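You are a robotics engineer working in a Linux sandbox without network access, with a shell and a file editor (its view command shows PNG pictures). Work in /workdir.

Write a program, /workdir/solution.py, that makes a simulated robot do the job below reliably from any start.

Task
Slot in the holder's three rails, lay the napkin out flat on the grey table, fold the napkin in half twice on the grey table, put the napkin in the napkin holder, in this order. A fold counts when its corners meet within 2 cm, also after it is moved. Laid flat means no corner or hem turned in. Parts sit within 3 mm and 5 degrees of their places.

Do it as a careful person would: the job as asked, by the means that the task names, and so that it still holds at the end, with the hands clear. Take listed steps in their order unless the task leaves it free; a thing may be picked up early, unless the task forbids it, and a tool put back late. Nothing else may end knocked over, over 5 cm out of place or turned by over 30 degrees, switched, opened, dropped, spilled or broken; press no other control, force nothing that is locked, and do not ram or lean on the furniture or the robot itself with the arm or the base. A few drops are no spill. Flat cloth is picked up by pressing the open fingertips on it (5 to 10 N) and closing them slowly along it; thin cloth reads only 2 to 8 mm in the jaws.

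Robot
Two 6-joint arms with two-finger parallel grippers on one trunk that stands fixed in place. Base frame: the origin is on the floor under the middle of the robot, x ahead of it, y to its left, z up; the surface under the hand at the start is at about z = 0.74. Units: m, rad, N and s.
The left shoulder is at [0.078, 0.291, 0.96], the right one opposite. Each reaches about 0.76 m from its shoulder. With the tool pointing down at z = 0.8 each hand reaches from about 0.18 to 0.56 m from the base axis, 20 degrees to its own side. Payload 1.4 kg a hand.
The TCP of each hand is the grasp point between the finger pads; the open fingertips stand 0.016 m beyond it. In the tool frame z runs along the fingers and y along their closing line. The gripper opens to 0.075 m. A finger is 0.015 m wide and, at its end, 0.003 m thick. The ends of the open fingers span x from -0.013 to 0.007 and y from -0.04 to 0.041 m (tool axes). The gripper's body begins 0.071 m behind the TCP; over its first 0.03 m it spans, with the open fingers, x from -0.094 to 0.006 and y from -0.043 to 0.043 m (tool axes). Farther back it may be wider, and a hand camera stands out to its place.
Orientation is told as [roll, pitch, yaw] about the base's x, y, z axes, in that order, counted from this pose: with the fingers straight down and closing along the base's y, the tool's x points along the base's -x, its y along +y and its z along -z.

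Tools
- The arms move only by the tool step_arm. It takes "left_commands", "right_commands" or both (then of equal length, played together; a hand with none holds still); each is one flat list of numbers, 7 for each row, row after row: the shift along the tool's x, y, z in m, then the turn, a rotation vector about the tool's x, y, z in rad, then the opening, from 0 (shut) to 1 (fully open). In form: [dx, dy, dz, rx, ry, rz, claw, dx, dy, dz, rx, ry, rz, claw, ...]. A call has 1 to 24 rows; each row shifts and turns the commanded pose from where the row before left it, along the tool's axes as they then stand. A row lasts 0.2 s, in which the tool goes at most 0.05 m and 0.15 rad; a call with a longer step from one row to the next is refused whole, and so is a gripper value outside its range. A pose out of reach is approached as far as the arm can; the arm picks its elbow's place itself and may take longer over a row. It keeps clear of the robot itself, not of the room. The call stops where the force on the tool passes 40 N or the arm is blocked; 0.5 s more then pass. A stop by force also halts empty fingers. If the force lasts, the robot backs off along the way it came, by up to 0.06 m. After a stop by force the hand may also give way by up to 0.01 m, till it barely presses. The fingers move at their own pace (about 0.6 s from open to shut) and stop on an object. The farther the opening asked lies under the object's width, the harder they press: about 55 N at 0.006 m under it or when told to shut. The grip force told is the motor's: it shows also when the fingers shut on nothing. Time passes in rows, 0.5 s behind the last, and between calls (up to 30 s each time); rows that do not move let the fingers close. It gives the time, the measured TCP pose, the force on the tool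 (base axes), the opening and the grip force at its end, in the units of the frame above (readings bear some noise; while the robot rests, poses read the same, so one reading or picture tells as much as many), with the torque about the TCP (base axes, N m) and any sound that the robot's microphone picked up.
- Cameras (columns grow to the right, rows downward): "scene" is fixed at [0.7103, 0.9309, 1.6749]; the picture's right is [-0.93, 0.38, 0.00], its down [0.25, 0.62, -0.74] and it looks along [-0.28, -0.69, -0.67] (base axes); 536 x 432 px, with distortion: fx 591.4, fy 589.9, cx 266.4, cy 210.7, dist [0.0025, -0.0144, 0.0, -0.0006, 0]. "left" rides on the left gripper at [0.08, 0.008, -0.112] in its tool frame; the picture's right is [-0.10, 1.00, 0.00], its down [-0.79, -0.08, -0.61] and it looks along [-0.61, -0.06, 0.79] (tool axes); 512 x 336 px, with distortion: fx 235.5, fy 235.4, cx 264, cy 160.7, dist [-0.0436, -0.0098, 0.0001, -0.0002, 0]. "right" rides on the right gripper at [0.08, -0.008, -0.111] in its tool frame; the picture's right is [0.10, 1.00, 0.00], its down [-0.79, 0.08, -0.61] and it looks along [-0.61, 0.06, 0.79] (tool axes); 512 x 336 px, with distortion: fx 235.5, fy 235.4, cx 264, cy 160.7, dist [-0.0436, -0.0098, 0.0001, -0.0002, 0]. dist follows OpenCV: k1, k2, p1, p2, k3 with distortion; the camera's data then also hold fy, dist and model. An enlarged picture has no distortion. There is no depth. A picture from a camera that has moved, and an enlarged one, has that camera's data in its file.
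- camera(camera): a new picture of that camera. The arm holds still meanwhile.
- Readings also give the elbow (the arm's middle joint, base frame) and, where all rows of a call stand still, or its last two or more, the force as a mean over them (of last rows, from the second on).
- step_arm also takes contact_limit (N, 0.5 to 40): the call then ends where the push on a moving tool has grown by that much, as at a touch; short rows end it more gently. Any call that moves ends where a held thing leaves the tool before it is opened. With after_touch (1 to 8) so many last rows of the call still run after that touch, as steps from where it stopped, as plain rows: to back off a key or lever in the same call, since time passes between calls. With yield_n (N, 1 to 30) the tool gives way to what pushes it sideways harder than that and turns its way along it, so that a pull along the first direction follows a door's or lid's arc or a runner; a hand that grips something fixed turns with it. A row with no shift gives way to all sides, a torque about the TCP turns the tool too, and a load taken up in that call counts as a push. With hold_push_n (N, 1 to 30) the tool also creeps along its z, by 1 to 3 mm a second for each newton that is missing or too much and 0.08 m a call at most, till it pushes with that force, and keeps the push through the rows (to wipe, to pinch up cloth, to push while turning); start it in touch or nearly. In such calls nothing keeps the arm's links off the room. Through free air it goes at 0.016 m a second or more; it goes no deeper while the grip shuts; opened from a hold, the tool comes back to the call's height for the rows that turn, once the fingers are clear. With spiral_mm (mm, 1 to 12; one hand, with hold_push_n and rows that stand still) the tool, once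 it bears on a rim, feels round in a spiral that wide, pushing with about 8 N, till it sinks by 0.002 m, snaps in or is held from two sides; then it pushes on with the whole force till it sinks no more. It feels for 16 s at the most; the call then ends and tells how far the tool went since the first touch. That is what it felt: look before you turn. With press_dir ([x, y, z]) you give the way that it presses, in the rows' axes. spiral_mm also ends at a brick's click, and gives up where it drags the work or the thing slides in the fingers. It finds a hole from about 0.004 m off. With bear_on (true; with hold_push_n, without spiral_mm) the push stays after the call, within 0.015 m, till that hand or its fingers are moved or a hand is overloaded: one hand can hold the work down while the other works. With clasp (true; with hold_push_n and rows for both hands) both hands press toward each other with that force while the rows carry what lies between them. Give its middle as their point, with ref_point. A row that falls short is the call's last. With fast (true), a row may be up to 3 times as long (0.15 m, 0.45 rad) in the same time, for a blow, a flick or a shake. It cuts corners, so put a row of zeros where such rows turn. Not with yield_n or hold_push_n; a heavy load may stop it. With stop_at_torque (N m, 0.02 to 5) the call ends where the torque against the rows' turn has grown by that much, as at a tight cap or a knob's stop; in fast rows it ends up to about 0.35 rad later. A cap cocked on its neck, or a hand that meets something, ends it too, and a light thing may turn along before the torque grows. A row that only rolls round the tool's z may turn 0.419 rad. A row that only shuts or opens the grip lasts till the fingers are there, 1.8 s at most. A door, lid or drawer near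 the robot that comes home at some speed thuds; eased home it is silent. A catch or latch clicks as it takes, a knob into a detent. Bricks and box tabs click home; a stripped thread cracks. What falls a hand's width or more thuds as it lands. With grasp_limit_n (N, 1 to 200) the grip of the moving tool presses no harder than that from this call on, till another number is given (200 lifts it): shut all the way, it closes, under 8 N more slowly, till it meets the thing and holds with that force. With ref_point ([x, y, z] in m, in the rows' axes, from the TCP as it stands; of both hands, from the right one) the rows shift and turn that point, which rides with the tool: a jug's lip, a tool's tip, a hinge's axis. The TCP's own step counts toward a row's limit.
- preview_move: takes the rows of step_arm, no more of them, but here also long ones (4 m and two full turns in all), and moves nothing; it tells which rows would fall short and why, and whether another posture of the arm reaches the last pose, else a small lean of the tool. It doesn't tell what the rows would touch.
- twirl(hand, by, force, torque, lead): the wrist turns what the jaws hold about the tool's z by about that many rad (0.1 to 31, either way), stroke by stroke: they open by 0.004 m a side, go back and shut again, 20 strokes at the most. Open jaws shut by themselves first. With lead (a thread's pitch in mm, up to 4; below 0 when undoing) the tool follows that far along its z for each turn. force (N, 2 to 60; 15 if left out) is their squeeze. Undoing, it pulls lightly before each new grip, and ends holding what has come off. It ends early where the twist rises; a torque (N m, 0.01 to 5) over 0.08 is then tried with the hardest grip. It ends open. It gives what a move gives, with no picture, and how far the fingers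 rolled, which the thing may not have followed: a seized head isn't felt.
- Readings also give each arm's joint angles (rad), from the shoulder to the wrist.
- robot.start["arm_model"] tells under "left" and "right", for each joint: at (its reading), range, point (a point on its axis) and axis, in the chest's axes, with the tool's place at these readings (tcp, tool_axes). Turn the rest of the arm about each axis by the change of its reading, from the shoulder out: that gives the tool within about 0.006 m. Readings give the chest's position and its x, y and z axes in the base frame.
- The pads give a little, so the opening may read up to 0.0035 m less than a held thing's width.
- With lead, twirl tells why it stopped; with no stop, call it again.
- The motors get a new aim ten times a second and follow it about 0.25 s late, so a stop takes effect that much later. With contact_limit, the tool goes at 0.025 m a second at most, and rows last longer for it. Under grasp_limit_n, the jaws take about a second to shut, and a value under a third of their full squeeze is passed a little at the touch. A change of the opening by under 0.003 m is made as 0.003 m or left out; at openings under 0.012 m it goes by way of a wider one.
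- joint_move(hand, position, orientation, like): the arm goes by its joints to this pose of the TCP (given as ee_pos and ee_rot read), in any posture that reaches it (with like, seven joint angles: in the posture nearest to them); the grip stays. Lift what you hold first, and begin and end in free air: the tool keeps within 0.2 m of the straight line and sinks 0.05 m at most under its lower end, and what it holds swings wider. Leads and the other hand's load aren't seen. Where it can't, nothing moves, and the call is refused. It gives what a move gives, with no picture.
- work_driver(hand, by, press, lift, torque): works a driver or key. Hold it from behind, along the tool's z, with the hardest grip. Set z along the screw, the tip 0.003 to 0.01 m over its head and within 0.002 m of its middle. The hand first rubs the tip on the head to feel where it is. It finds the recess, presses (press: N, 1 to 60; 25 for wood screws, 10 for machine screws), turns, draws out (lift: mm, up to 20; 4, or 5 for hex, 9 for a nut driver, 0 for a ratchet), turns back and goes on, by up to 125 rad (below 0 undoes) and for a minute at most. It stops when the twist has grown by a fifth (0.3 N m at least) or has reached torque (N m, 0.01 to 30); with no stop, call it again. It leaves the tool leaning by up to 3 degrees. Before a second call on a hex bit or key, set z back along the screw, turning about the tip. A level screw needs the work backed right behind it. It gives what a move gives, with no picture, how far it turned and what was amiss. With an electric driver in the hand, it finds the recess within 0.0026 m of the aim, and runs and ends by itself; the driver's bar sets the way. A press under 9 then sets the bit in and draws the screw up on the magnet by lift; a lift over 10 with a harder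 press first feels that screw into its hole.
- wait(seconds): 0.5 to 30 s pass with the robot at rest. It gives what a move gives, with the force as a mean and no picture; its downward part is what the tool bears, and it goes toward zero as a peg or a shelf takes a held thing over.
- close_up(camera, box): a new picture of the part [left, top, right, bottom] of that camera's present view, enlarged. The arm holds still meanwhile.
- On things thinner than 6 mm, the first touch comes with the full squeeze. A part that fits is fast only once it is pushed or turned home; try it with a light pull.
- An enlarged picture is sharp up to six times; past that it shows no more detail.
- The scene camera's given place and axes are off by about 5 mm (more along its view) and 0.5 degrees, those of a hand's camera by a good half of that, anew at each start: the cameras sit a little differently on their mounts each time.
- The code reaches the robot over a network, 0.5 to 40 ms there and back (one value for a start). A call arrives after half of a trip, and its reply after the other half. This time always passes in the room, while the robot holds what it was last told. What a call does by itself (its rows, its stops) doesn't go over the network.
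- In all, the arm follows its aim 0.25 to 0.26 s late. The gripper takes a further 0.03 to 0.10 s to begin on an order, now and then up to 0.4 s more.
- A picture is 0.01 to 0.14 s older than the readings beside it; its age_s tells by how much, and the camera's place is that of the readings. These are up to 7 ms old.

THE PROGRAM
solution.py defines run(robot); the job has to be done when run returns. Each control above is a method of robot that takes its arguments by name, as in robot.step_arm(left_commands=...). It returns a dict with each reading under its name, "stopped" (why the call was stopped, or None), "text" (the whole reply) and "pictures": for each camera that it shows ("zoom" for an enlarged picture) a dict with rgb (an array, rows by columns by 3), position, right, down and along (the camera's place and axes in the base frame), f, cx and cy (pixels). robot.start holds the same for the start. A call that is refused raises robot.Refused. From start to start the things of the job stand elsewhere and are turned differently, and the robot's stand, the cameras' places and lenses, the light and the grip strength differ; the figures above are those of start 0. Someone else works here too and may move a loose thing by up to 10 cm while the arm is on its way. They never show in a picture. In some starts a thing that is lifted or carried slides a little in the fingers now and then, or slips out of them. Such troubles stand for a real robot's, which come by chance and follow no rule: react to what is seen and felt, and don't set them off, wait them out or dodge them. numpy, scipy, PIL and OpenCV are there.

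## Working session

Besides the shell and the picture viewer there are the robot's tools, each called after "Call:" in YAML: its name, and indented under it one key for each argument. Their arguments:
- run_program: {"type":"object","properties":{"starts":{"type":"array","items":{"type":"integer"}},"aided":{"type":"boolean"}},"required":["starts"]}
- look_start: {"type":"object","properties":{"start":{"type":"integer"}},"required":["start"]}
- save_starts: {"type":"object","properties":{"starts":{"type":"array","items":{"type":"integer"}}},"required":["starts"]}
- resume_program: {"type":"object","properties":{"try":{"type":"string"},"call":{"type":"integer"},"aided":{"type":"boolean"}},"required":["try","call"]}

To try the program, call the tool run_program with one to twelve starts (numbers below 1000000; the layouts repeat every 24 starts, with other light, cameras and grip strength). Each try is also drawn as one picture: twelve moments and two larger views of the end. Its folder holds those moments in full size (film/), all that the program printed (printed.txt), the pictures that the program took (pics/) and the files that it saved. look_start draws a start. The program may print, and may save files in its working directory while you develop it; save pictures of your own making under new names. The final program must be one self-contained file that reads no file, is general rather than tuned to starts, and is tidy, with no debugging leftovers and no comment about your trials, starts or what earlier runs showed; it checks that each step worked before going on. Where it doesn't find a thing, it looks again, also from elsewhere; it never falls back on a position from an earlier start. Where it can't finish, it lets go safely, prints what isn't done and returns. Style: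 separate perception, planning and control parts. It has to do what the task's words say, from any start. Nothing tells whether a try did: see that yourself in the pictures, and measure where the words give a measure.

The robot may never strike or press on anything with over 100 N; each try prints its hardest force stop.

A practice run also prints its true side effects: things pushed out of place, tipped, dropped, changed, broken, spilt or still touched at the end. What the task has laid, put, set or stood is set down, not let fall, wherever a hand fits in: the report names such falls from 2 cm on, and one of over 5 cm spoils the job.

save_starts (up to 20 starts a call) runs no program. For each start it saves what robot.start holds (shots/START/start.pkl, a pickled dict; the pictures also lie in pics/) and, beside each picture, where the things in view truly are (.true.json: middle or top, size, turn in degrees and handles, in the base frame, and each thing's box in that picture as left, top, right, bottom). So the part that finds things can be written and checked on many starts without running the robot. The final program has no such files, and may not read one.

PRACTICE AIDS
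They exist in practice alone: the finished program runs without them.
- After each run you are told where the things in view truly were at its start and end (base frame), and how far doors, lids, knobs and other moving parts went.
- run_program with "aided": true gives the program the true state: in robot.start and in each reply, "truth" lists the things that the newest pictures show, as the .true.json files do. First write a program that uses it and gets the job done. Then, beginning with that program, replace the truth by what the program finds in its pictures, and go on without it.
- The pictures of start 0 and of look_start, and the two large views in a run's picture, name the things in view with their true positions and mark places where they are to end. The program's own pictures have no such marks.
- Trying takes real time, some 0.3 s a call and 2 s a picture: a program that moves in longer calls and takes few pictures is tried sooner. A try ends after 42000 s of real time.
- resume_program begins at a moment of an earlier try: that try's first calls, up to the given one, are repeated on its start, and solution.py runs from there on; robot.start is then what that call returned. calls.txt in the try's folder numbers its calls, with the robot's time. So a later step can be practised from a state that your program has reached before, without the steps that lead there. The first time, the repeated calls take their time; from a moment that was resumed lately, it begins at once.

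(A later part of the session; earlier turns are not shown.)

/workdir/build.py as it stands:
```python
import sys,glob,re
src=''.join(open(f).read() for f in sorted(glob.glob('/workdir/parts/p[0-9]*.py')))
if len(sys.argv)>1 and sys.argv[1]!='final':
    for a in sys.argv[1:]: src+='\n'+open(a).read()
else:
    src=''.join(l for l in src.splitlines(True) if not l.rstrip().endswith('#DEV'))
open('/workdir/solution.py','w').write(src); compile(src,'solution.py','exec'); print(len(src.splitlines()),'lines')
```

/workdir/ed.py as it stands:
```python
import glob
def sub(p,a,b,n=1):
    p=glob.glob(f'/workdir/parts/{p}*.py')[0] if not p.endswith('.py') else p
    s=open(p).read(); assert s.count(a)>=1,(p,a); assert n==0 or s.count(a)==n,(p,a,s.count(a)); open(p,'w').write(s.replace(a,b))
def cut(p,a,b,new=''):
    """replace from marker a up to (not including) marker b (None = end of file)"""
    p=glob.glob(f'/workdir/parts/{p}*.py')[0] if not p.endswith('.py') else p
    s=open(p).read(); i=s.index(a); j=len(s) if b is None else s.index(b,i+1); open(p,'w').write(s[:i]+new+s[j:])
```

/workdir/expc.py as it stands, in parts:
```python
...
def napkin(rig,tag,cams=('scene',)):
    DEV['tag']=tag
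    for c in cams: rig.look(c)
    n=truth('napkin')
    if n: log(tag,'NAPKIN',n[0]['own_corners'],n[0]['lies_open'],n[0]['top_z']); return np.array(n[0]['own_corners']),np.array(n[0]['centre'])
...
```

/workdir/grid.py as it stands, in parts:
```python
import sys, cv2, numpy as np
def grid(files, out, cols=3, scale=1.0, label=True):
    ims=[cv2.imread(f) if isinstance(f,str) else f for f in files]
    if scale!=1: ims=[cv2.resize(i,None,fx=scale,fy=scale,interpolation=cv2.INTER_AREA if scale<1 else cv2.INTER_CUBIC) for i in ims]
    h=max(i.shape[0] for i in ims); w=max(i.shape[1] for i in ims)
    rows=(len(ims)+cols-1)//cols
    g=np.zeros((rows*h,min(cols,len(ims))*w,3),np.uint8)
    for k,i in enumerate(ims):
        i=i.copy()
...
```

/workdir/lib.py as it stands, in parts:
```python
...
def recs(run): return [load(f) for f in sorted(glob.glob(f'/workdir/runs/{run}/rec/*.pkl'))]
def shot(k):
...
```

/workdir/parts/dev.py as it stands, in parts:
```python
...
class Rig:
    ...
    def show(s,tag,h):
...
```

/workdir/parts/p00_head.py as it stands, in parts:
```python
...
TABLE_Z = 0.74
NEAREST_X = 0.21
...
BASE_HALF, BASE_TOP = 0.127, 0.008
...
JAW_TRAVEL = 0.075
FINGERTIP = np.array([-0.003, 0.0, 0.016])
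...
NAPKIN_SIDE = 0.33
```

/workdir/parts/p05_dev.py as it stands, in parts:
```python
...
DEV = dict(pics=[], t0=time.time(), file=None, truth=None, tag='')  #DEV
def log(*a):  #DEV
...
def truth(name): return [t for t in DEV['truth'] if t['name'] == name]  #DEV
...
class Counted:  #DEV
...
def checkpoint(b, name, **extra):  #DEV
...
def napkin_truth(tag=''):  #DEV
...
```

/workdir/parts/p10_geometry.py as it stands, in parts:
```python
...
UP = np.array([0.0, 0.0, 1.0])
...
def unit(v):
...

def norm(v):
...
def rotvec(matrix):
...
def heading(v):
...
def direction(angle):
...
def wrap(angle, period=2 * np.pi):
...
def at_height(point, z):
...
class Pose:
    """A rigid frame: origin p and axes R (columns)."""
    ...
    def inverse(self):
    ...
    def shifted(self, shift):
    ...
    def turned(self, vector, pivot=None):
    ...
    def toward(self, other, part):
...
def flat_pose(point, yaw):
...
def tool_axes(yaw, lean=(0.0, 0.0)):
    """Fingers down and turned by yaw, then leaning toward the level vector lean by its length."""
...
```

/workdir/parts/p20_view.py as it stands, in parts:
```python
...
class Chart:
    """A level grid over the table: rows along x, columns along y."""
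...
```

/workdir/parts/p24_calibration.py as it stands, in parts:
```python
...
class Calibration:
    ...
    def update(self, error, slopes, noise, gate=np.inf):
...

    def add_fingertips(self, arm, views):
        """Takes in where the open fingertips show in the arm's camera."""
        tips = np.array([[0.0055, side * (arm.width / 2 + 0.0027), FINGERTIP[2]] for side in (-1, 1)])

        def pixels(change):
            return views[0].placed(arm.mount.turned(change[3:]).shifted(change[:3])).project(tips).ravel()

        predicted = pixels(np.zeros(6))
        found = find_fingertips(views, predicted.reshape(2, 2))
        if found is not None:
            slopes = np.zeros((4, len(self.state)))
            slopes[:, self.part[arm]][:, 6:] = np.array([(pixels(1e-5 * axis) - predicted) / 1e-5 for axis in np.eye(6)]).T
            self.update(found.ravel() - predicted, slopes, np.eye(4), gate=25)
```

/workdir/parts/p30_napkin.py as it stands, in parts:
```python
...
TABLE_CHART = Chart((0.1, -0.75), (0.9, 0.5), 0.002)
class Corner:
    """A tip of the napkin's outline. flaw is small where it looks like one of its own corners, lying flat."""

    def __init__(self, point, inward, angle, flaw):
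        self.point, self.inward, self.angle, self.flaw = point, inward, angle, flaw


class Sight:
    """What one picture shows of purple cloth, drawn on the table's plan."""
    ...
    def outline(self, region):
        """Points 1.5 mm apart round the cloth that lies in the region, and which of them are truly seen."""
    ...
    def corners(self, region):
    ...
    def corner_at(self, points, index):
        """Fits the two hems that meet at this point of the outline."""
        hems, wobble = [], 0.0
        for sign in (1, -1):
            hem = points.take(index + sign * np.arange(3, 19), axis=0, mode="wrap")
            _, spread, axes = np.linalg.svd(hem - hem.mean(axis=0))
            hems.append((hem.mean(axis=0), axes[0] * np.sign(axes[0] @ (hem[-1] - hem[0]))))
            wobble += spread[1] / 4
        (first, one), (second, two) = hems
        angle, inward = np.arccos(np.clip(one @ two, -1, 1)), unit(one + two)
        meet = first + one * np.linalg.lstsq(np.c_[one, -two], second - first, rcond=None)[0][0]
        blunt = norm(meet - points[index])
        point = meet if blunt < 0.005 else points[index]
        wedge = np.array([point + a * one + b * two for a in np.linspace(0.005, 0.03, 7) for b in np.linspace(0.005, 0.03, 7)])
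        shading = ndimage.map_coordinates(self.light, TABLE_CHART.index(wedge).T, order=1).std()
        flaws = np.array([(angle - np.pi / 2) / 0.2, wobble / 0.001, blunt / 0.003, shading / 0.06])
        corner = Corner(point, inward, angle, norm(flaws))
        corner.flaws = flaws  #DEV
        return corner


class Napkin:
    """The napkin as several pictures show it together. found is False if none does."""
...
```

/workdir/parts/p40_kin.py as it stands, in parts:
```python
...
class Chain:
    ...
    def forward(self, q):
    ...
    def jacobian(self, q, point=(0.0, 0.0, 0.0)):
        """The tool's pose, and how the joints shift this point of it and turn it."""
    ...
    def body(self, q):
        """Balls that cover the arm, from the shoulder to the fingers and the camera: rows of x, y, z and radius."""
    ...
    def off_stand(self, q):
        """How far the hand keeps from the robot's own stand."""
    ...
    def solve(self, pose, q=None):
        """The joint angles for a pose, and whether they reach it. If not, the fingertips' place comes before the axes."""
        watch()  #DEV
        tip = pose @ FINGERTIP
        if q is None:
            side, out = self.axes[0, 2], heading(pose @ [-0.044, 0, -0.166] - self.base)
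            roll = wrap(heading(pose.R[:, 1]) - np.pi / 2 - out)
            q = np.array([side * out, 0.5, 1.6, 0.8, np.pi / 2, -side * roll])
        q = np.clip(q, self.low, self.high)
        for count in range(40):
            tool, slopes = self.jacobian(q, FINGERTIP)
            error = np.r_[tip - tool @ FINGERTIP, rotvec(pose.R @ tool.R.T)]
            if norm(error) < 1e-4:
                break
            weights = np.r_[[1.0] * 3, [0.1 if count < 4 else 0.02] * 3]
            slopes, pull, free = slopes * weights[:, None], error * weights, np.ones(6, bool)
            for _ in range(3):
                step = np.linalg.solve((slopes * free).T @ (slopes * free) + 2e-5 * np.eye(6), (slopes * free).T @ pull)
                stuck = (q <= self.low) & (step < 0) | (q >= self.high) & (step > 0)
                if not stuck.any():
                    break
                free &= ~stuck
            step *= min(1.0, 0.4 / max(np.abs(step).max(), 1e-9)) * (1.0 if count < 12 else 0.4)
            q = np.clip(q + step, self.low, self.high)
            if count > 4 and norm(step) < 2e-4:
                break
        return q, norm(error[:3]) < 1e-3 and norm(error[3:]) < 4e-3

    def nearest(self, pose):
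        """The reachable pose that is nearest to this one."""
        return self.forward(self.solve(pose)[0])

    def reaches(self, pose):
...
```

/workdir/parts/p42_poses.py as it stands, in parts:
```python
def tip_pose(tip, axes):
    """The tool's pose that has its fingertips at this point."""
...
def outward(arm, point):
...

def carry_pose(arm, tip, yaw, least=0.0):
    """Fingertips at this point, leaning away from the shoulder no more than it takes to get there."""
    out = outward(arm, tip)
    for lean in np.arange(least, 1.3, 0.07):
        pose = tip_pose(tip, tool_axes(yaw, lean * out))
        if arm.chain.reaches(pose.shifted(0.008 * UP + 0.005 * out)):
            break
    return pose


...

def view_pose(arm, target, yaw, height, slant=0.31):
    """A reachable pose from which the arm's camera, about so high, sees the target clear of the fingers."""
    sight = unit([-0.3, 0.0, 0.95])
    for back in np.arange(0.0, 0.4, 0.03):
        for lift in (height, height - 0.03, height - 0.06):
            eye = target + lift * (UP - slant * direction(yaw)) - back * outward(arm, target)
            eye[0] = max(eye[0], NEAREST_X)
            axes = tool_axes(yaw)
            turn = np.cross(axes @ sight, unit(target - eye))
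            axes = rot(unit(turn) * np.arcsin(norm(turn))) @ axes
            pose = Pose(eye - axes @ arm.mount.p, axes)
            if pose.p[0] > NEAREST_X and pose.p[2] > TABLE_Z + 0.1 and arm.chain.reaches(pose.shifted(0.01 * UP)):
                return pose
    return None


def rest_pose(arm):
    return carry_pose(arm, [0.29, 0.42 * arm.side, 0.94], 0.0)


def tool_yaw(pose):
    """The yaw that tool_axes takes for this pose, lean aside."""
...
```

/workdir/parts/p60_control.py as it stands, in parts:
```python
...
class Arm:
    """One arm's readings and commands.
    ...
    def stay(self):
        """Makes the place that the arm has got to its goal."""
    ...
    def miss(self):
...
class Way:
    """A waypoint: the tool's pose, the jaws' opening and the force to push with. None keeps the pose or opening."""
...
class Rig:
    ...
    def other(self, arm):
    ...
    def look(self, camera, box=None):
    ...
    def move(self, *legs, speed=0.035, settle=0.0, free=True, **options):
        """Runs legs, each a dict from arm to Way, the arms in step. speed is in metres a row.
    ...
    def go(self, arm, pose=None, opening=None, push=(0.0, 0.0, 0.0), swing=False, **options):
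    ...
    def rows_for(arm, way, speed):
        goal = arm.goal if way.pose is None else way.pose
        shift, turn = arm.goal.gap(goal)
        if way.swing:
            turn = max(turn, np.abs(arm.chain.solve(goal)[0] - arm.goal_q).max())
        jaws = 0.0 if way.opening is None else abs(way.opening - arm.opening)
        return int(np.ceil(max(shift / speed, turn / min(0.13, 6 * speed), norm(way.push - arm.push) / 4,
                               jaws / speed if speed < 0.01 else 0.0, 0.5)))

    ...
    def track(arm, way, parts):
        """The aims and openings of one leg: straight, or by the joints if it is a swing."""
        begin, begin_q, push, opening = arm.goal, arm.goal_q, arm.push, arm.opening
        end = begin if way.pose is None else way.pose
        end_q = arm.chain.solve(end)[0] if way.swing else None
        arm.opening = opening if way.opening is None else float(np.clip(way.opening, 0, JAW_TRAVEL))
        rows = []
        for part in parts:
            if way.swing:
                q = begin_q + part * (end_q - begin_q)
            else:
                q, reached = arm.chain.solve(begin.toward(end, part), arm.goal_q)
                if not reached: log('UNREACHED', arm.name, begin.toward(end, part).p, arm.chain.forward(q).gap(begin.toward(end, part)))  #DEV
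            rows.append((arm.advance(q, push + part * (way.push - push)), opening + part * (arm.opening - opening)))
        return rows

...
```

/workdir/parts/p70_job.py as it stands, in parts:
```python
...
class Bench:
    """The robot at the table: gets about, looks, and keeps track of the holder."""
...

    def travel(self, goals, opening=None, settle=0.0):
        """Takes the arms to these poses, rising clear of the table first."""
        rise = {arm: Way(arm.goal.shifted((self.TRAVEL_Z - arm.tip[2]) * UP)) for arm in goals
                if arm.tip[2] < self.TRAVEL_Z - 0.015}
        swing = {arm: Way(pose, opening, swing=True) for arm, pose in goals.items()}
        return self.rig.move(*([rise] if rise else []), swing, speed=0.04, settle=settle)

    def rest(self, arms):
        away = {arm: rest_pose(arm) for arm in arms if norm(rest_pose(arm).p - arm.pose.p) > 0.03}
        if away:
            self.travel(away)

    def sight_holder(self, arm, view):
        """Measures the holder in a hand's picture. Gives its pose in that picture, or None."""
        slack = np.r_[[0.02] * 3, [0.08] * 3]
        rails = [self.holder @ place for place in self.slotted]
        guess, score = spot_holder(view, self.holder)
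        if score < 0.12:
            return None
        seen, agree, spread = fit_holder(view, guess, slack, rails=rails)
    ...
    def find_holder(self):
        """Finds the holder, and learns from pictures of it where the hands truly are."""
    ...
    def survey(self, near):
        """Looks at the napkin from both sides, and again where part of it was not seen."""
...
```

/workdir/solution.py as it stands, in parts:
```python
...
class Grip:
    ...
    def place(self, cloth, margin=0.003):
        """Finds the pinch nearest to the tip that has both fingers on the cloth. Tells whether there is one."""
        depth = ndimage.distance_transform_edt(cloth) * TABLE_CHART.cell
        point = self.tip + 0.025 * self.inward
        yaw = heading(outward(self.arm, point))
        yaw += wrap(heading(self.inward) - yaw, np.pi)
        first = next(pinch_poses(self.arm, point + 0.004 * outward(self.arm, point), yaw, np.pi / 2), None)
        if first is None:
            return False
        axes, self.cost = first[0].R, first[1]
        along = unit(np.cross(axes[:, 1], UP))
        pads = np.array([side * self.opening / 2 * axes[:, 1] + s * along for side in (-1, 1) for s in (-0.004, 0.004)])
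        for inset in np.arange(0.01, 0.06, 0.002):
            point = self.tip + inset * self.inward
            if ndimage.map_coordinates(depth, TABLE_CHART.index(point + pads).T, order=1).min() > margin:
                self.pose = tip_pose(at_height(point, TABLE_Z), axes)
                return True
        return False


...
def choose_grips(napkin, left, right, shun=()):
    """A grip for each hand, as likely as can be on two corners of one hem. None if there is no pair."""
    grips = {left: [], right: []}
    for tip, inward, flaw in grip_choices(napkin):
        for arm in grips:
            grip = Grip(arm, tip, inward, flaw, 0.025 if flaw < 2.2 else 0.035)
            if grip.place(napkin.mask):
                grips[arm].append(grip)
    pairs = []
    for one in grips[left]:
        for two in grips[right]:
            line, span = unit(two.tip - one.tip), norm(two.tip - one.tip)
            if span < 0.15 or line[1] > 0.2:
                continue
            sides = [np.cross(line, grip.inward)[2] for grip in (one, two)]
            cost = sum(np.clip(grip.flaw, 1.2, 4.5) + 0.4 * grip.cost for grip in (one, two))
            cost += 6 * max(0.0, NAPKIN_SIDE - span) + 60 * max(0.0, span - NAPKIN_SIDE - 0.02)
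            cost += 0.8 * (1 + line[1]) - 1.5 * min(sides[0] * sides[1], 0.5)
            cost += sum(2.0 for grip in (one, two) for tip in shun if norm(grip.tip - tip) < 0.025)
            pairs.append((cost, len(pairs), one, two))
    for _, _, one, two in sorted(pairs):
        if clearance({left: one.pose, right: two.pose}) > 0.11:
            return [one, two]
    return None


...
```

```bash
cd /workdir
python3 - <<'E'
from ed import *
cut('p40','        for count in range(40):','    def nearest','''        aim = pose.R
        for count in range(34):
            tool, slopes = self.jacobian(q, FINGERTIP)
            aim = tool.R if count == 28 else aim
            error = np.r_[tip - tool @ FINGERTIP, rotvec(aim @ tool.R.T)]
            if norm(error) < 1e-4:
                break
            weights = np.r_[[1.0] * 3, [0.1 if count < 4 else 0.03] * 3]
            slopes, pull, free = slopes * weights[:, None], error * weights, np.ones(6, bool)
            for _ in range(3):
                step = np.linalg.solve((slopes * free).T @ (slopes * free) + 5e-5 * np.eye(6), (slopes * free).T @ pull)
                stuck = (q <= self.low) & (step < 0) | (q >= self.high) & (step > 0)
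                if not stuck.any():
                    break
                free &= ~stuck
            room = np.where(step > 0, self.high - q, q - self.low) + 1e-4
            step *= min(1.0, (np.minimum(room + (room < 2e-4), 0.4) / np.maximum(np.abs(step), 1e-9)).min())
            q = np.clip(q + step * (0.5 if 10 < count < 28 else 1.0), self.low, self.high)
        return q, norm(error[:3]) < 1e-3 and norm(rotvec(pose.R @ tool.R.T)) < 4e-3

''')
cut('p42','def carry_pose','def view_pose','''def carry_pose(tip, yaw):
    return tip_pose(tip, tool_axes(yaw))


def arms_apart(joints):
    """The gap between two arms at these joint angles."""
    one, two = (arm.chain.body(q) for arm, q in joints.items())
    return float((np.linalg.norm(one[:, None, :3] - two[None, :, :3], axis=-1) - one[:, None, 3] - two[None, :, 3]).min())


def clearance(poses):
    return arms_apart({arm: arm.chain.solve(pose)[0] for arm, pose in poses.items()})


def route_clearance(joints, stages):
    """The least gap between the arms, or one and the stand, on swings through stages of joint angles."""
    gaps = []
    for stage in stages:
        for part in np.linspace(0.1, 1, 10):
            now = {arm: q + part * (stage.get(arm, q) - q) for arm, q in joints.items()}
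            gaps += [arms_apart(now)] + [arm.chain.off_stand(now[arm]) + 0.013 for arm in stage]
        joints = {**joints, **stage}
    return min(gaps)


def pinch_poses(arm, point, yaw, swerve):
    """Reachable poses with both fingertips level at this point, turned from yaw by swerve at most.

    Yields each with its cost, the best first."""
    turns, leans = np.arange(-int(swerve / 0.13), int(swerve / 0.13) + 1) * 0.13, np.arange(-6, 7) * 0.1
    out = outward(arm, point)
    for cost, turn, lean in sorted((abs(turn) + 1.2 * abs(lean), turn, lean) for turn in turns for lean in leans):
        pose = tip_pose(point, tool_axes(yaw + turn, lean * direction(yaw + turn)))
        wrist = pose @ [-0.044, 0.0, -0.185] - arm.chain.base
        if norm(wrist[:2]) < 0.545 and abs(wrap(yaw + turn - heading(wrist))) < 2.0:
            q, reached = arm.chain.solve(pose.shifted(0.008 * out))
            if reached and arm.chain.off_stand(q) > 0.018:
                yield pose, cost


''')
sub('p42','return carry_pose(arm, [0.29, 0.42 * arm.side, 0.94], 0.0)','return carry_pose([0.29, 0.42 * arm.side, 0.94], 0.0)')
sub('p42','''            if pose.p[0] > NEAREST_X and pose.p[2] > TABLE_Z + 0.1 and arm.chain.reaches(pose.shifted(0.01 * UP)):
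''','''            q, reached = arm.chain.solve(pose)
            if reached and pose.p[0] > NEAREST_X and pose.p[2] > TABLE_Z + 0.1 and arm.chain.off_stand(q) > 0.02:
''')
sub('p60','''                q, reached = arm.chain.solve(begin.toward(end, part), arm.goal_q)
                if not reached: log('UNREACHED', arm.name, begin.toward(end, part).p, arm.chain.forward(q).gap(begin.toward(end, part)))  #DEV
''','''                q = arm.chain.solve(begin.toward(end, part), arm.goal_q)[0]
                if part == 1 and norm(arm.chain.forward(q) @ FINGERTIP - end @ FINGERTIP) > .004: log('UNREACHED', arm.name, end.p, arm.chain.forward(q).gap(end))  #DEV
''')
sub('p60','''        goal = arm.goal if way.pose is None else way.pose
        shift, turn = arm.goal.gap(goal)
        if way.swing:
            turn = max(turn, np.abs(arm.chain.solve(goal)[0] - arm.goal_q).max())
''','''        q = arm.goal_q if way.pose is None else arm.chain.solve(way.pose, None if way.swing else arm.goal_q)[0]
        shift, turn = arm.goal.gap(arm.chain.forward(q))
        turn = max(turn, np.abs(q - arm.goal_q).max() * (1.0 if way.swing else 0.5))
''')
cut('p70','    def travel(','    def rest(','''    def travel(self, goals, opening=None, settle=0.0):
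        """Takes the arms to these poses, rising clear of the table first and keeping clear of each other."""
        rise = {arm: Way(arm.goal.shifted((self.TRAVEL_Z - arm.tip[2]) * UP)) for arm in goals
                if arm.tip[2] < self.TRAVEL_Z - 0.03}
        joints = {arm: arm.chain.solve(rise[arm].pose, arm.goal_q)[0] if arm in rise else arm.goal_q for arm in self.arms}
        singly = [{arm: pose} for arm, pose in goals.items()]
        aside = {arm: rest_pose(arm) for arm in self.arms if arm in goals or arm.tip[2] > self.TRAVEL_Z - 0.03 and arm.opening > 0}
        routes = [[goals], singly, singly[::-1]] + [[{arm: pose}, goals] for arm, pose in aside.items()] + [[aside, goals]]
        best = (-np.inf, None)
        for route in routes:
            gap = route_clearance(joints, [{arm: arm.chain.solve(pose)[0] for arm, pose in stage.items()} for stage in route])
            best = (gap, route) if gap > best[0] + 0.003 else best
            if gap > 0.025:
                break
        if best[0] < .025 or best[1] is not routes[0]: log(f'  ROUTE gap {best[0]:.3f}', [[a.name for a in s] for s in best[1]])  #DEV
        swings = [{arm: Way(pose, opening if arm in goals else None, swing=True) for arm, pose in stage.items()} for stage in best[1]]
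        return self.rig.move(*([rise] if rise else []), *swings, speed=0.04, settle=settle)

''')
sub('p30','''    def __init__(self, point, inward, angle, flaw):
        self.point, self.inward, self.angle, self.flaw = point, inward, angle, flaw
''','''    def __init__(self, point, inward, hems, flaw):
        self.point, self.inward, self.hems, self.flaw = point, inward, hems, flaw
''')
sub('p30','Corner(point, inward, angle, norm(flaws))','Corner(point, inward, (one, two), norm(flaws))')
sub('p24','''    def add_fingertips(''','''    def add_touch(self, arm, height):
        """Takes in that the arm's fingertips stand at this height."""
        tool, joints = arm.chain.jacobian(arm.q, FINGERTIP)
        slopes = np.zeros((1, len(self.state)))
        slopes[0, self.part[arm]][:6] = joints[2]
        self.update(np.array([height - (tool @ FINGERTIP)[2]]), slopes, 0.002 ** 2 * np.eye(1), gate=20)

    def add_fingertips(''')
E
cat > parts/p32_sheet.py <<'E'


class Sheet:
    """The napkin lying as a rectangle: frame is its middle, half its half sizes."""

    RIM = np.array([point for s in np.linspace(-1, 1, 12, endpoint=False) for point in ((s, -1), (1, s), (-s, 1), (-1, -s))])

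    def __init__(self, frame, half):
        self.frame, self.half = frame, np.array(half, float)

    @classmethod
    def around(cls, napkin, half):
        """The rectangle of these half sizes, the longer one first, that covers the napkin best."""
        box = cv2.boxPoints(cv2.minAreaRect(napkin.points[:, :2].astype(np.float32)))
        longer = max(box[1] - box[0], box[2] - box[1], key=norm)
        period = np.pi / 2 if half[0] == half[1] else np.pi
        return cls(flat_pose(at_height(box.mean(axis=0), TABLE_Z), wrap(heading(longer), period)), half)

    def at(self, u, v):
        """The point at these parts of the half sizes."""
        return self.frame @ [u * self.half[0], v * self.half[1], 0.0]

    def outline_in(self, sight):
        local = self.frame.inverse() @ TABLE_CHART.points(TABLE_Z)
        points, seen = sight.outline((np.abs(local[..., :2]) < self.half + 0.02).all(axis=-1))
        return points[seen]

    def fitted(self, points, give=0.004):
        """The rectangle that fits outline points best. Its half sizes may give by about so much."""
        sheet = self
        for scale in (0.02, 0.01, 0.005, 0.003, 0.003):
            local = (sheet.frame.inverse() @ points)[:, :2]
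            axis = (np.abs(local) - sheet.half).argmax(axis=1)
            normal = np.eye(2)[axis] * np.sign(local)
            errors = (local * normal).sum(axis=1) - sheet.half[axis]
            slopes = np.c_[normal, local[:, 0] * normal[:, 1] - local[:, 1] * normal[:, 0], np.abs(normal)]
            weights = 1 / (1 + (errors / scale) ** 2) / 0.01 ** 2
            firm = 1 / np.square([0.03, 0.03, 0.3, give, give])
            step = np.linalg.solve(slopes.T @ (weights[:, None] * slopes) + np.diag(firm),
                                   slopes.T @ (weights * errors) + firm * np.r_[0, 0, 0, self.half - sheet.half])
            sheet = Sheet(sheet.frame @ flat_pose([step[0], step[1], 0.0], step[2]), sheet.half + step[3:])
        return sheet

    def faults(self, sight, points):
        """How far the cloth's outline strays from each point of the rim; nan where the picture doesn't show."""
        rim = np.array([self.at(u, v) for u, v in self.RIM])
        shown = ndimage.map_coordinates(ndimage.binary_erosion(sight.known, iterations=6), TABLE_CHART.index(rim).T, order=0)
        if len(points) == 0:
            return np.full(len(rim), np.nan)
        gaps = np.linalg.norm(rim[:, None, :2] - points[None, :, :2], axis=-1).min(axis=1)
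        return np.where(shown, gaps, np.nan)


def measure_sheet(napkin, half):
    """The napkin as a rectangle of about these half sizes, and its rim's faults (nan where unseen)."""
    guess, sheets, faults = Sheet.around(napkin, half), [], []
    for sight in napkin.sights:
        points = guess.outline_in(sight)
        if len(points) > 150:
            sheets.append(guess.fitted(points))
            faults.append(sheets[-1].faults(sight, points))
    if not sheets:
        return guess, np.full(len(Sheet.RIM), np.nan)
    turn = np.mean([wrap(sheet.frame.yaw - guess.frame.yaw) for sheet in sheets])
    frame = flat_pose(np.mean([sheet.frame.p for sheet in sheets], axis=0), guess.frame.yaw + turn)
    return Sheet(frame, np.mean([sheet.half for sheet in sheets], axis=0)), np.fmin.reduce(faults)
E
cat > parts/p44_grips.py <<'E'


# =============================================================================
# Planning: where to take the napkin
# =============================================================================

class Grip:
    """A pinch of cloth next to a tip of its outline. The fingers close along the hem that runs toward `toward`."""

    def __init__(self, arm, corner, toward, opening=0.046):
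        self.arm, self.corner, self.toward, self.opening = arm, corner, toward, opening
        self.pose, self.cost = None, np.inf

    @property
    def point(self):
        return self.pose @ FINGERTIP

    @property
    def at_corner(self):
        return self.corner.flaw < 2.2

    @property
    def hem(self):
        return max(self.corner.hems, key=lambda hem: hem @ self.toward)

    def place(self, cloth, holder, margin=0.004):
        """Finds the pinch nearest to the tip that has both fingers on the cloth. Tells whether there is one."""
        tip, inward, hem = self.corner.point, self.corner.inward, self.hem
        out = heading(outward(self.arm, tip))
        yaw = out + wrap(heading(hem) + np.pi / 2 - out, np.pi) if self.at_corner else out
        first = next(pinch_poses(self.arm, tip + 0.03 * inward, yaw, 1.3), None)
        if first is None:
            return False
        axes, self.cost = first[0].R, first[1]
        along = unit(np.cross(axes[:, 1], UP))
        pads = np.array([side * self.opening / 2 * axes[:, 1] + s * along for side in (-1, 1) for s in (-0.006, 0.006)])
        shifts = Chart((-0.06, -0.06), (0.06, 0.06), 0.002).points(0.0).reshape(-1, 3)
        depth = ndimage.distance_transform_edt(cloth) * TABLE_CHART.cell
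        index = TABLE_CHART.index((tip + shifts)[:, None] + pads)
        fits = ndimage.map_coordinates(depth, np.moveaxis(index, -1, 0), order=1).min(axis=1) > margin
        fits &= np.abs(holder.inverse() @ ((tip + shifts)[:, None] + pads))[..., :2].max(axis=-1).min(axis=1) > BASE_HALF + 0.012
        if not fits.any():
            return False
        costs = np.linalg.norm(shifts, axis=1) + self.at_corner * np.abs(np.cross(shifts, hem)[:, 2])
        self.pose = tip_pose(at_height(tip + shifts[fits][costs[fits].argmin()], TABLE_Z), axes)
        return True


def backed_off(pose, back=0.09):
    return pose.shifted(-back * pose.R[:, 2])


def grip_choices(napkin):
    """The corner-like tips, and the outermost points all round."""
    choices = [corner for corner in napkin.corners if corner.flaw < 3.5]
    for angle in np.arange(0, 2 * np.pi, np.pi / 6):
        tip = napkin.points[(napkin.points @ direction(angle)).argmax()]
        if all(norm(tip - other.point) > 0.03 for other in choices):
            inward = unit(napkin.points[np.linalg.norm(napkin.points - tip, axis=1) < 0.04].mean(axis=0) - tip)
            choices.append(Corner(tip, inward, (inward, inward), 4.5))
    return choices


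def choose_grips(napkin, left, right, holder, shun=()):
    """A grip for each hand, as likely as can be on two corners of one hem. None if there is no pair."""
    choices, pairs = grip_choices(napkin), []
    for one in choices:
        for two in choices:
            line, span = unit(two.point - one.point), norm(two.point - one.point)
            if span < 0.16 or line[1] > -0.1:
                continue
            sides = [np.cross(line, corner.inward)[2] for corner in (one, two)]
            cost = sum(np.clip(corner.flaw, 1.2, 4.5) for corner in (one, two))
            cost += 6 * max(0.0, NAPKIN_SIDE - span) + 60 * max(0.0, span - NAPKIN_SIDE - 0.025)
            cost += 0.8 * (1 + line[1]) - 1.5 * min(sides[0] * sides[1], 0.5) - 0.3 * min(sides)
            cost += sum(2.0 for corner in (one, two) for tip in shun if norm(corner.point - tip) < 0.025)
            pairs.append((cost, len(pairs), Grip(left, one, line), Grip(right, two, -line)))
    beyond = set()
    for _, _, *grips in sorted(pairs)[:40]:
        for grip in grips:
            if (grip.arm, grip.corner) in beyond or not grip.place(napkin.mask, holder):
                beyond.add((grip.arm, grip.corner))
                break
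        else:
            held = grips[0].pose.shifted(0.03 * grips[0].toward + 0.02 * UP)
            if min(clearance({left: held, right: pose}) for pose in (grips[1].pose, backed_off(grips[1].pose))) > 0.025:
                return grips
    return None


def choose_tow(napkin, arms, holder, shun=()):
    """A grip for one hand, on the likeliest corner that it reaches. None if there is none."""
    for corner in sorted(grip_choices(napkin), key=lambda c: c.flaw + sum(2.0 for tip in shun if norm(c.point - tip) < 0.025)):
        for arm in sorted(arms, key=lambda arm: norm((corner.point - arm.chain.base)[:2])):
            grip = Grip(arm, corner, corner.inward)
            if grip.place(napkin.mask, holder):
                return grip
    return None
E
cat > parts/p72_cloth.py <<'E'


# =============================================================================
# The job: handling cloth
# =============================================================================

def tilted(pose, angle):
    """The pose with one finger lowered and the other raised."""
    return pose.turned(angle * unit(np.cross(pose.R[:, 1], UP)), pose @ FINGERTIP)


class ClothHands:
    """Pinches, lifts and lays the napkin."""

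    PRESS = 8.0
    HOLDS = 0.0006

    def __init__(self, bench):
        self.bench, self.rig = bench, bench.rig

    def touch_down(self, poses):
        """Lowers the fingertips from just over the table onto it. Gives the poses at the height where they stand."""
        for depth in (0.007, 0.016):
            down = {arm: Way(pose.shifted(-depth * UP)) for arm, pose in poses.items()
                    if depth < 0.01 or arm.miss[2] > -0.0035}
            if down:
                self.rig.move(down, speed=0.012, free=False)
        for arm in poses:
            arm.stay()
        return {arm: tip_pose(arm.tip, pose.R) for arm, pose in poses.items()}

    def pinch(self, poses, opening, flat=True):
        """Presses the open fingertips on the cloth, rocks them till both bear, and shuts them. Gives the arms that hold none."""
        rig = self.rig
        rig.move({arm: Way(pose.shifted(0.015 * UP), opening) for arm, pose in poses.items()}, speed=0.025, settle=0.002)
        DEV['tag'] = 'low'; [rig.look(a.name) for a in poses]  #DEV
        standing = self.touch_down(poses)
        rig.move(*[{arm: Way(tilted(pose, 0.01 * part), push=-self.PRESS * UP) for arm, pose in standing.items()}
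                   for part in (1.0, 1.1, -1.0, -1.1, 0.0, 0.1)], speed=0.05, free=False)
        for arm in poses:
            log('  pressed', arm.name, ((arm.tip - poses[arm] @ FINGERTIP) * 1000).round(1), 'tilt %.1f' % np.degrees(arm.pose.R[2, 1]))  #DEV
            if flat:
                self.bench.calibration.add_touch(arm, TABLE_Z + 0.001)
            arm.stay()
        for _ in range(2):
            if rig.move({arm: Way(opening=0.0, push=-0.9 * self.PRESS * UP) for arm in poses},
                        *[{arm: Way(push=-part * self.PRESS * UP) for arm in poses} for part in (0.85, 0.8)],
                        speed=0.009, free=False):
                break
        rig.move({arm: Way(arm.goal.shifted(0.012 * UP)) for arm in poses}, speed=0.012)
        DEV['tag'] = 'shut'; [rig.look(a.name) for a in poses]  #DEV
        log('  widths', {a.name: a.width for a in poses}, opening)  #DEV
        return [arm for arm in poses if arm.width < self.HOLDS]

    def let_go(self, arms, opening=0.04):
        self.rig.move({arm: Way(arm.goal.shifted(0.001 * UP), opening) for arm in arms},
                      *[{arm: Way(arm.goal.shifted(rise * UP)) for arm in arms} for rise in (0.002, 0.004)],
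                      {arm: Way(backed_off(arm.goal.shifted(0.04 * UP), 0.04)) for arm in arms}, speed=0.025)

    def smooth_out(self, ways, opening):
        """Lets go on the table so that each hand's outer finger draws its pleat out along that hand's way."""
        poses = {arm: tilted(arm.goal, -0.05 * np.sign(arm.goal.R[:, 1] @ way) - np.arcsin(arm.goal.R[2, 1])) for arm, way in ways.items()}
        standing = self.touch_down({arm: tip_pose(at_height(pose @ FINGERTIP, TABLE_Z + 0.002), pose.R) for arm, pose in poses.items()})
        DEV['tag'] = 'laid'; [self.rig.look(a.name) for a in ways]  #DEV
        self.rig.move({arm: Way(push=-2.5 * UP) for arm in ways},
                      *[{arm: Way(pose.shifted(part * opening / 2 * ways[arm]), min(part, 1.0) * opening, -2.5 * UP)
                         for arm, pose in standing.items()} for part in (0.3, 0.6, 0.9, 1.2, 1.35)], speed=0.03, free=False)
        DEV['tag'] = 'smoothed'; [self.rig.look(a.name) for a in ways]  #DEV
        for arm in ways:
            arm.stay()
        self.rig.move({arm: Way(arm.goal.shifted(0.015 * UP)) for arm in ways},
                      {arm: Way(backed_off(arm.goal.shifted(0.04 * UP), 0.04)) for arm in ways}, speed=0.025)

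    @staticmethod
    def abreast(yaws, middle, across, span):
        """The leg that holds the hands so far apart about a middle; across points to the left hand."""
        return {arm: Way(carry_pose(middle + arm.side * span / 2 * across, yaw)) for arm, yaw in yaws.items()}

    def stretch(self, yaws, middle, across, span, most):
        """Draws the hands apart till the cloth between them is taut. Gives that span."""
        left, right = self.rig.left, self.rig.right
        reached = (left.tip - right.tip) @ across
        while span < most:
            span, before = span + 0.02, reached
            self.rig.move(self.abreast(yaws, middle, across, span), speed=0.015, free=False)
            reached = (left.tip - right.tip) @ across
            log(f'  stretch {span:.3f} reached {reached:.3f}', left.width, right.width)  #DEV
            if reached < span - 0.02 or reached < min(span - 0.008, before + 0.011):
                break
        return reached
E
cat > parts/p74_spread.py <<'E'


class Spreader:
    """Lays the napkin out flat: takes two corners, lets it hang from them and draws it down on the table."""

    HANG = 0.35

    def __init__(self, bench):
        self.bench, self.rig, self.hands = bench, bench.rig, ClothHands(bench)

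    def aim(self, grip, within):
        """Finds the grip's tip again from close by. Tells whether the cloth is still there."""
        self.bench.travel({grip.arm: backed_off(grip.pose)}, JAW_TRAVEL)
        DEV['tag'] = 'hover'  #DEV
        sight = Sight(self.rig.look(grip.arm.name))
        region = np.linalg.norm(TABLE_CHART.points(TABLE_Z) - grip.point, axis=-1) < 0.06
        near = [corner for corner in sight.corners(region) if norm(corner.point - grip.corner.point) < within]
        if near:
            corner = min(near, key=lambda c: c.flaw + 50 * norm(c.point - grip.corner.point))
            log('  re-aim', grip.arm.name, ((corner.point - grip.corner.point) * 1000).round(), f'{grip.corner.flaw:.1f} -> {corner.flaw:.1f}')  #DEV
            corner.flaw = min(corner.flaw, max(grip.corner.flaw, corner.flaw - 1.0))
            grip.corner = corner
        return grip.place(sight.cloth, self.bench.holder)

    def take(self, grip):
        for tilt in (0.0, 0.02, -0.02, 0.0):
            if not self.aim(grip, 0.045):
                return False
            if not self.hands.pinch({grip.arm: tilted(grip.pose, tilt)}, grip.opening, grip.at_corner):
                return True
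            grip.opening += 0.004
        return False

    def take_both(self, grips):
        first, second = grips
        if not self.take(first):
            return False
        self.rig.go(first.arm, first.arm.goal.shifted(0.03 * first.toward), speed=0.02)
        return self.take(second)

    def tow(self, grip):
        """Draws the napkin out by one corner, along the table. Gives where it then lies."""
        holder, arm = self.bench.holder.p, grip.arm
        first, last = holder[1] - 0.2, holder[1] - 0.56
        first, last = (first, last) if arm is self.rig.right else (max(last, -0.25), first)
        x, yaw = max(holder[0] - 0.09, 0.42), tool_yaw(grip.pose)
        self.bench.rest([self.rig.other(arm)])
        self.rig.move(*[{arm: Way(carry_pose(tip, yaw))} for tip in (
            at_height(grip.point, TABLE_Z + 0.15), [x, first, TABLE_Z + self.HANG], [x, last, TABLE_Z + 0.015])], speed=0.03)
        self.hands.let_go([arm])
        return np.array([x, (first + last) / 2, TABLE_Z])

    def hang_and_lay(self, grips):
        """Lets the napkin hang from both grips and lays it down, trailing behind them. Gives where it then lies."""
        rig, hands, holder = self.rig, self.hands, self.bench.holder.p
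        neat = all(grip.at_corner for grip in grips)
        away = not neat or sum(np.cross(grips[0].toward, grip.corner.inward)[2] for grip in grips) < 0
        way, across = direction(0.0 if away else np.pi), direction(np.pi / 2)
        begin = {grip.arm: tool_yaw(grip.pose) for grip in grips}
        yaws = {grip.arm: np.clip(begin[grip.arm] + wrap(heading(-grip.arm.side * across) - heading(
            grip.hem if grip.at_corner else grip.toward)), -0.8, 0.8) for grip in grips}
        near, left_y = max(holder[0] - 0.26, 0.275), holder[1] - BASE_HALF - 0.025
        span = min(norm(rig.left.tip - rig.right.tip), 0.2)
        top = np.array([0.29 if away else near + 0.37, left_y - NAPKIN_SIDE / 2, TABLE_Z + self.HANG])
        lifted = {arm: at_height(arm.tip, TABLE_Z + 0.13) for arm in yaws}
        ends = {arm: top + arm.side * span / 2 * across for arm in yaws}
        rig.move(*[{arm: Way(carry_pose(lifted[arm] + part * (ends[arm] - lifted[arm]), begin[arm] + part * (yaws[arm] - begin[arm])))
                    for arm in yaws} for part in np.linspace(0, 1, 4)], speed=0.03)
        span = hands.stretch(yaws, top, across, span, 0.4)
        DEV['tag'] = 'hang'; rig.look('scene'); napkin_truth(f'hang span {span:.3f} away {away} yaws {np.round(list(yaws.values()), 2)}')  #DEV
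        end = np.array([near + 0.36 * away, left_y - max(NAPKIN_SIDE / 2, span / 2 + 0.05), TABLE_Z + 0.012])
        low = end + 0.012 * UP - 0.015 * way
        rig.move(*[hands.abreast(yaws, top + part * (low - top), across, span) for part in np.linspace(0.2, 1, 5)],
                 hands.abreast(yaws, end, across, span), speed=0.025, free=False)
        if away:
            hands.let_go(list(yaws))
        else:
            hands.smooth_out({arm: arm.side * across for arm in yaws}, 0.046)
        return end - 0.15 * way
E
cat > exp.py <<'E'
def run(robot):
    DEV['limit']=2000; DEV['truth']=robot.start.get('truth')
    b=Bench(Counted(robot)); rig=b.rig; b.find_holder(); sp=Spreader(b)
    near=b.holder.p+[-.06,-.37,0]; shun=[]
    for k in range(6):
        DEV['tag']=f'survey{k}'; n=b.survey(near); napkin_truth(f'round {k} area {n.area:.4f}')
        sheet,faults=measure_sheet(n,[NAPKIN_SIDE/2]*2); log('SHEET',sheet.frame.p,round(sheet.frame.yaw,2),sheet.half*2,'unseen',np.isnan(faults).sum(),'worst',np.sort(np.nan_to_num(faults))[::-1][:4]*1000)
        log('corners',[(tuple((c.point[:2]*1000).round().astype(int).tolist()),round(c.flaw,1)) for c in n.corners if c.flaw<3.5])
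        checkpoint(b,f'r{k}',near=n.centre); near=n.centre
        if k==5 or truth('napkin')[0]['lies_open']>.975 or time.time()-DEV['t0']>1500: break
        g=choose_grips(n,rig.left,rig.right,b.holder,shun)
        if g is None:
            g=choose_tow(n,b.arms,b.holder,shun); log('TOW',g.arm.name,g.corner.point,g.corner.flaw)
            if sp.take(g): near=sp.tow(g); shun=[]
            else: shun.append(g.corner.point)
            continue
        log('GRIPS',[(x.corner.point[:2].round(3).tolist(),round(float(x.corner.flaw),1),round(float(x.cost),2)) for x in g])
        if sp.take_both(g): near=sp.hang_and_lay(g); shun=[]
        else: log('TAKE FAILED'); shun+=[x.corner.point for x in g if x.arm.width<.0006 or x.arm.width>.02][:1]; sp.hands.let_go([a for a in b.arms if a.opening==0] or [rig.left])
E
python3 build.py exp.py; cat > t1.py <<'E'
from lib import *
s,T=shot(0); L,Rr=Arm('left',s),Arm('right',s); ch=L.chain
for z in (.75,.9,1.0,1.09,1.2):
    row=''
    for r in np.arange(.25,.81,.05):
        tip=at_height(ch.base+r*direction(-.55),z); P=tip_pose(tip,tool_axes(0)); q,ok=ch.solve(P); N=ch.forward(q)
        row+=' %3.0f/%-3.0f%s'%(norm(N@FINGERTIP-tip)*1000,np.degrees(N.gap(P)[1]),'*' if ok else ' ')
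    print(z,row)
for run in sorted(glob.glob('runs/012_start*')):
  RR=recs(run[5:]); H=[t['top'] for d in RR for t in d['truth'] or [] if t['name']=='napkin holder' and 'top' in t][0]; H=Pose(H)
  for k in range(4):
    R=[d for d in RR if d['tag']==f'survey{k}' and d['cam']!='scene']
    t=time.time(); n=Napkin([Sight(d['view']) for d in R]); sh,f=measure_sheet(n,[.165]*2)
    t1=time.time(); g=choose_grips(n,L,Rr,H)
    print(run[-2:],k,'%.1f %.1f'%(t1-t,time.time()-t1),np.isnan(f).sum(),round(np.nanmax(f),3),g and [(x.corner.point.round(2)[:2].tolist(),round(float(x.corner.flaw),1),round(float(x.cost),2),round(norm(x.point-x.corner.point),3)) for x in g])
E
python3 t1.py
```

```text
1450 lines
0.75    0/0  *   0/0  *   0/0  *   0/0  *   0/0  *   0/1      0/12     0/23     0/35     0/48     1/67    38/77  
0.9    0/0  *   0/0  *   0/0  *   0/0  *   0/1      0/16     0/20     0/30     0/41     0/53     0/67    13/88  
1.0    0/0  *   0/0      0/4      0/8      0/14     0/23     0/67     0/40     0/50     0/61     0/74    12/94  
1.09    0/20     0/19     0/21     0/23     0/27     0/43     0/83     0/51     0/60     0/71     0/85    28/95  
1.2    0/43     0/41     0/41     0/43     0/51     0/82     4/100    0/68     0/76     0/87     2/106   49/105 
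24 0 0.3 0.4 0 0.094 [([0.53, -0.05], 4.5, 0.48, 0.034), ([0.55, -0.24], 2.7, 0.0, 0.031)]
24 1 0.2 0.0 0 0.065 [([0.58, -0.01], 1.4, 0.6, 0.027), ([0.44, -0.25], 1.1, 0.0, 0.034)]
24 2 0.1 0.0 6 0.022 [([0.33, 0.1], 1.7, 0.0, 0.037), ([0.36, -0.25], 2.3, 0.0, 0.054)]
24 3 0.2 0.1 1 0.048 [([0.53, 0.03], 4.5, 0.24, 0.027), ([0.55, -0.23], 0.7, 0.0, 0.029)]
30 0 0.2 0.1 0 0.056 [([0.34, -0.16], 1.6, 0.48, 0.029), ([0.44, -0.37], 1.1, 0.0, 0.034)]
30 1 0.1 0.1 0 0.058 [([0.42, -0.05], 1.7, 0.0, 0.027), ([0.51, -0.28], 1.1, 0.0, 0.031)]
30 2 0.1 0.0 0 0.059 [([0.47, -0.04], 2.1, 0.36, 0.029), ([0.35, -0.29], 1.3, 0.0, 0.032)]
30 3 0.2 0.0 0 0.04 [([0.19, -0.11], 1.5, 0.12, 0.014), ([0.22, -0.38], 2.2, 0.12, 0.033)]
31 0 0.2 0.2 0 0.097 [([0.39, -0.07], 1.9, 0.24, 0.026), ([0.29, -0.28], 1.6, 0.0, 0.039)]
31 1 0.1 0.3 0 0.158 [([0.48, -0.16], 3.2, 0.6, 0.023), ([0.3, -0.3], 2.3, 0.0, 0.042)]
31 2 0.3 0.0 0 0.127 [([0.55, 0.06], 1.7, 0.48, 0.026), ([0.41, -0.13], 2.7, 0.0, 0.031)]
31 3 0.2 0.1 0 0.042 [([0.6, 0.05], 1.2, 0.48, 0.026), ([0.52, -0.28], 0.8, 0.0, 0.032)]
34 0 0.1 0.1 6 0.194 [([0.42, -0.15], 1.5, 0.98, 0.035), ([0.4, -0.36], 4.5, 0.0, 0.026)]
34 1 0.1 0.1 1 0.202 [([0.41, -0.15], 2.1, 0.98, 0.026), ([0.46, -0.35], 3.2, 0.0, 0.029)]
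34 2 0.1 0.1 1 0.086 [([0.52, -0.11], 1.1, 0.6, 0.03), ([0.37, -0.31], 2.6, 0.0, 0.036)]
34 3 0.1 0.0 0 0.073 [([0.54, -0.13], 1.3, 0.72, 0.038), ([0.34, -0.3], 1.2, 0.0, 0.031)]
41 0 0.1 0.1 11 0.182 [([0.25, -0.17], 1.0, 0.26, 0.032), ([0.46, -0.29], 0.9, 0.0, 0.032)]
41 1 0.1 0.0 2 0.143 [([0.25, -0.15], 2.8, 0.24, 0.032), ([0.45, -0.31], 0.9, 0.0, 0.03)]
41 2 0.1 0.0 2 0.012 [([0.5, 0.1], 1.2, 0.0, 0.029), ([0.52, -0.23], 0.6, 0.0, 0.03)]
41 3 0.1 0.1 0 0.011 [([0.58, 0.09], 2.5, 0.36, 0.033), ([0.6, -0.23], 1.5, 0.24, 0.034)]
44 0 0.1 0.1 1 0.138 [([0.36, -0.11], 1.3, 0.36, 0.028), ([0.48, -0.33], 1.5, 0.0, 0.031)]
44 1 0.1 0.1 1 0.037 [([0.58, 0.07], 0.9, 0.48, 0.035), ([0.59, -0.26], 0.8, 0.24, 0.032)]
44 2 0.1 0.1 1 0.027 [([0.59, 0.06], 2.1, 0.6, 0.015), ([0.62, -0.23], 0.9, 0.36, 0.031)]
44 3 0.1 0.1 0 0.025 [([0.62, 0.04], 3.4, 0.72, 0.027), ([0.64, -0.24], 2.1, 0.48, 0.041)]
```

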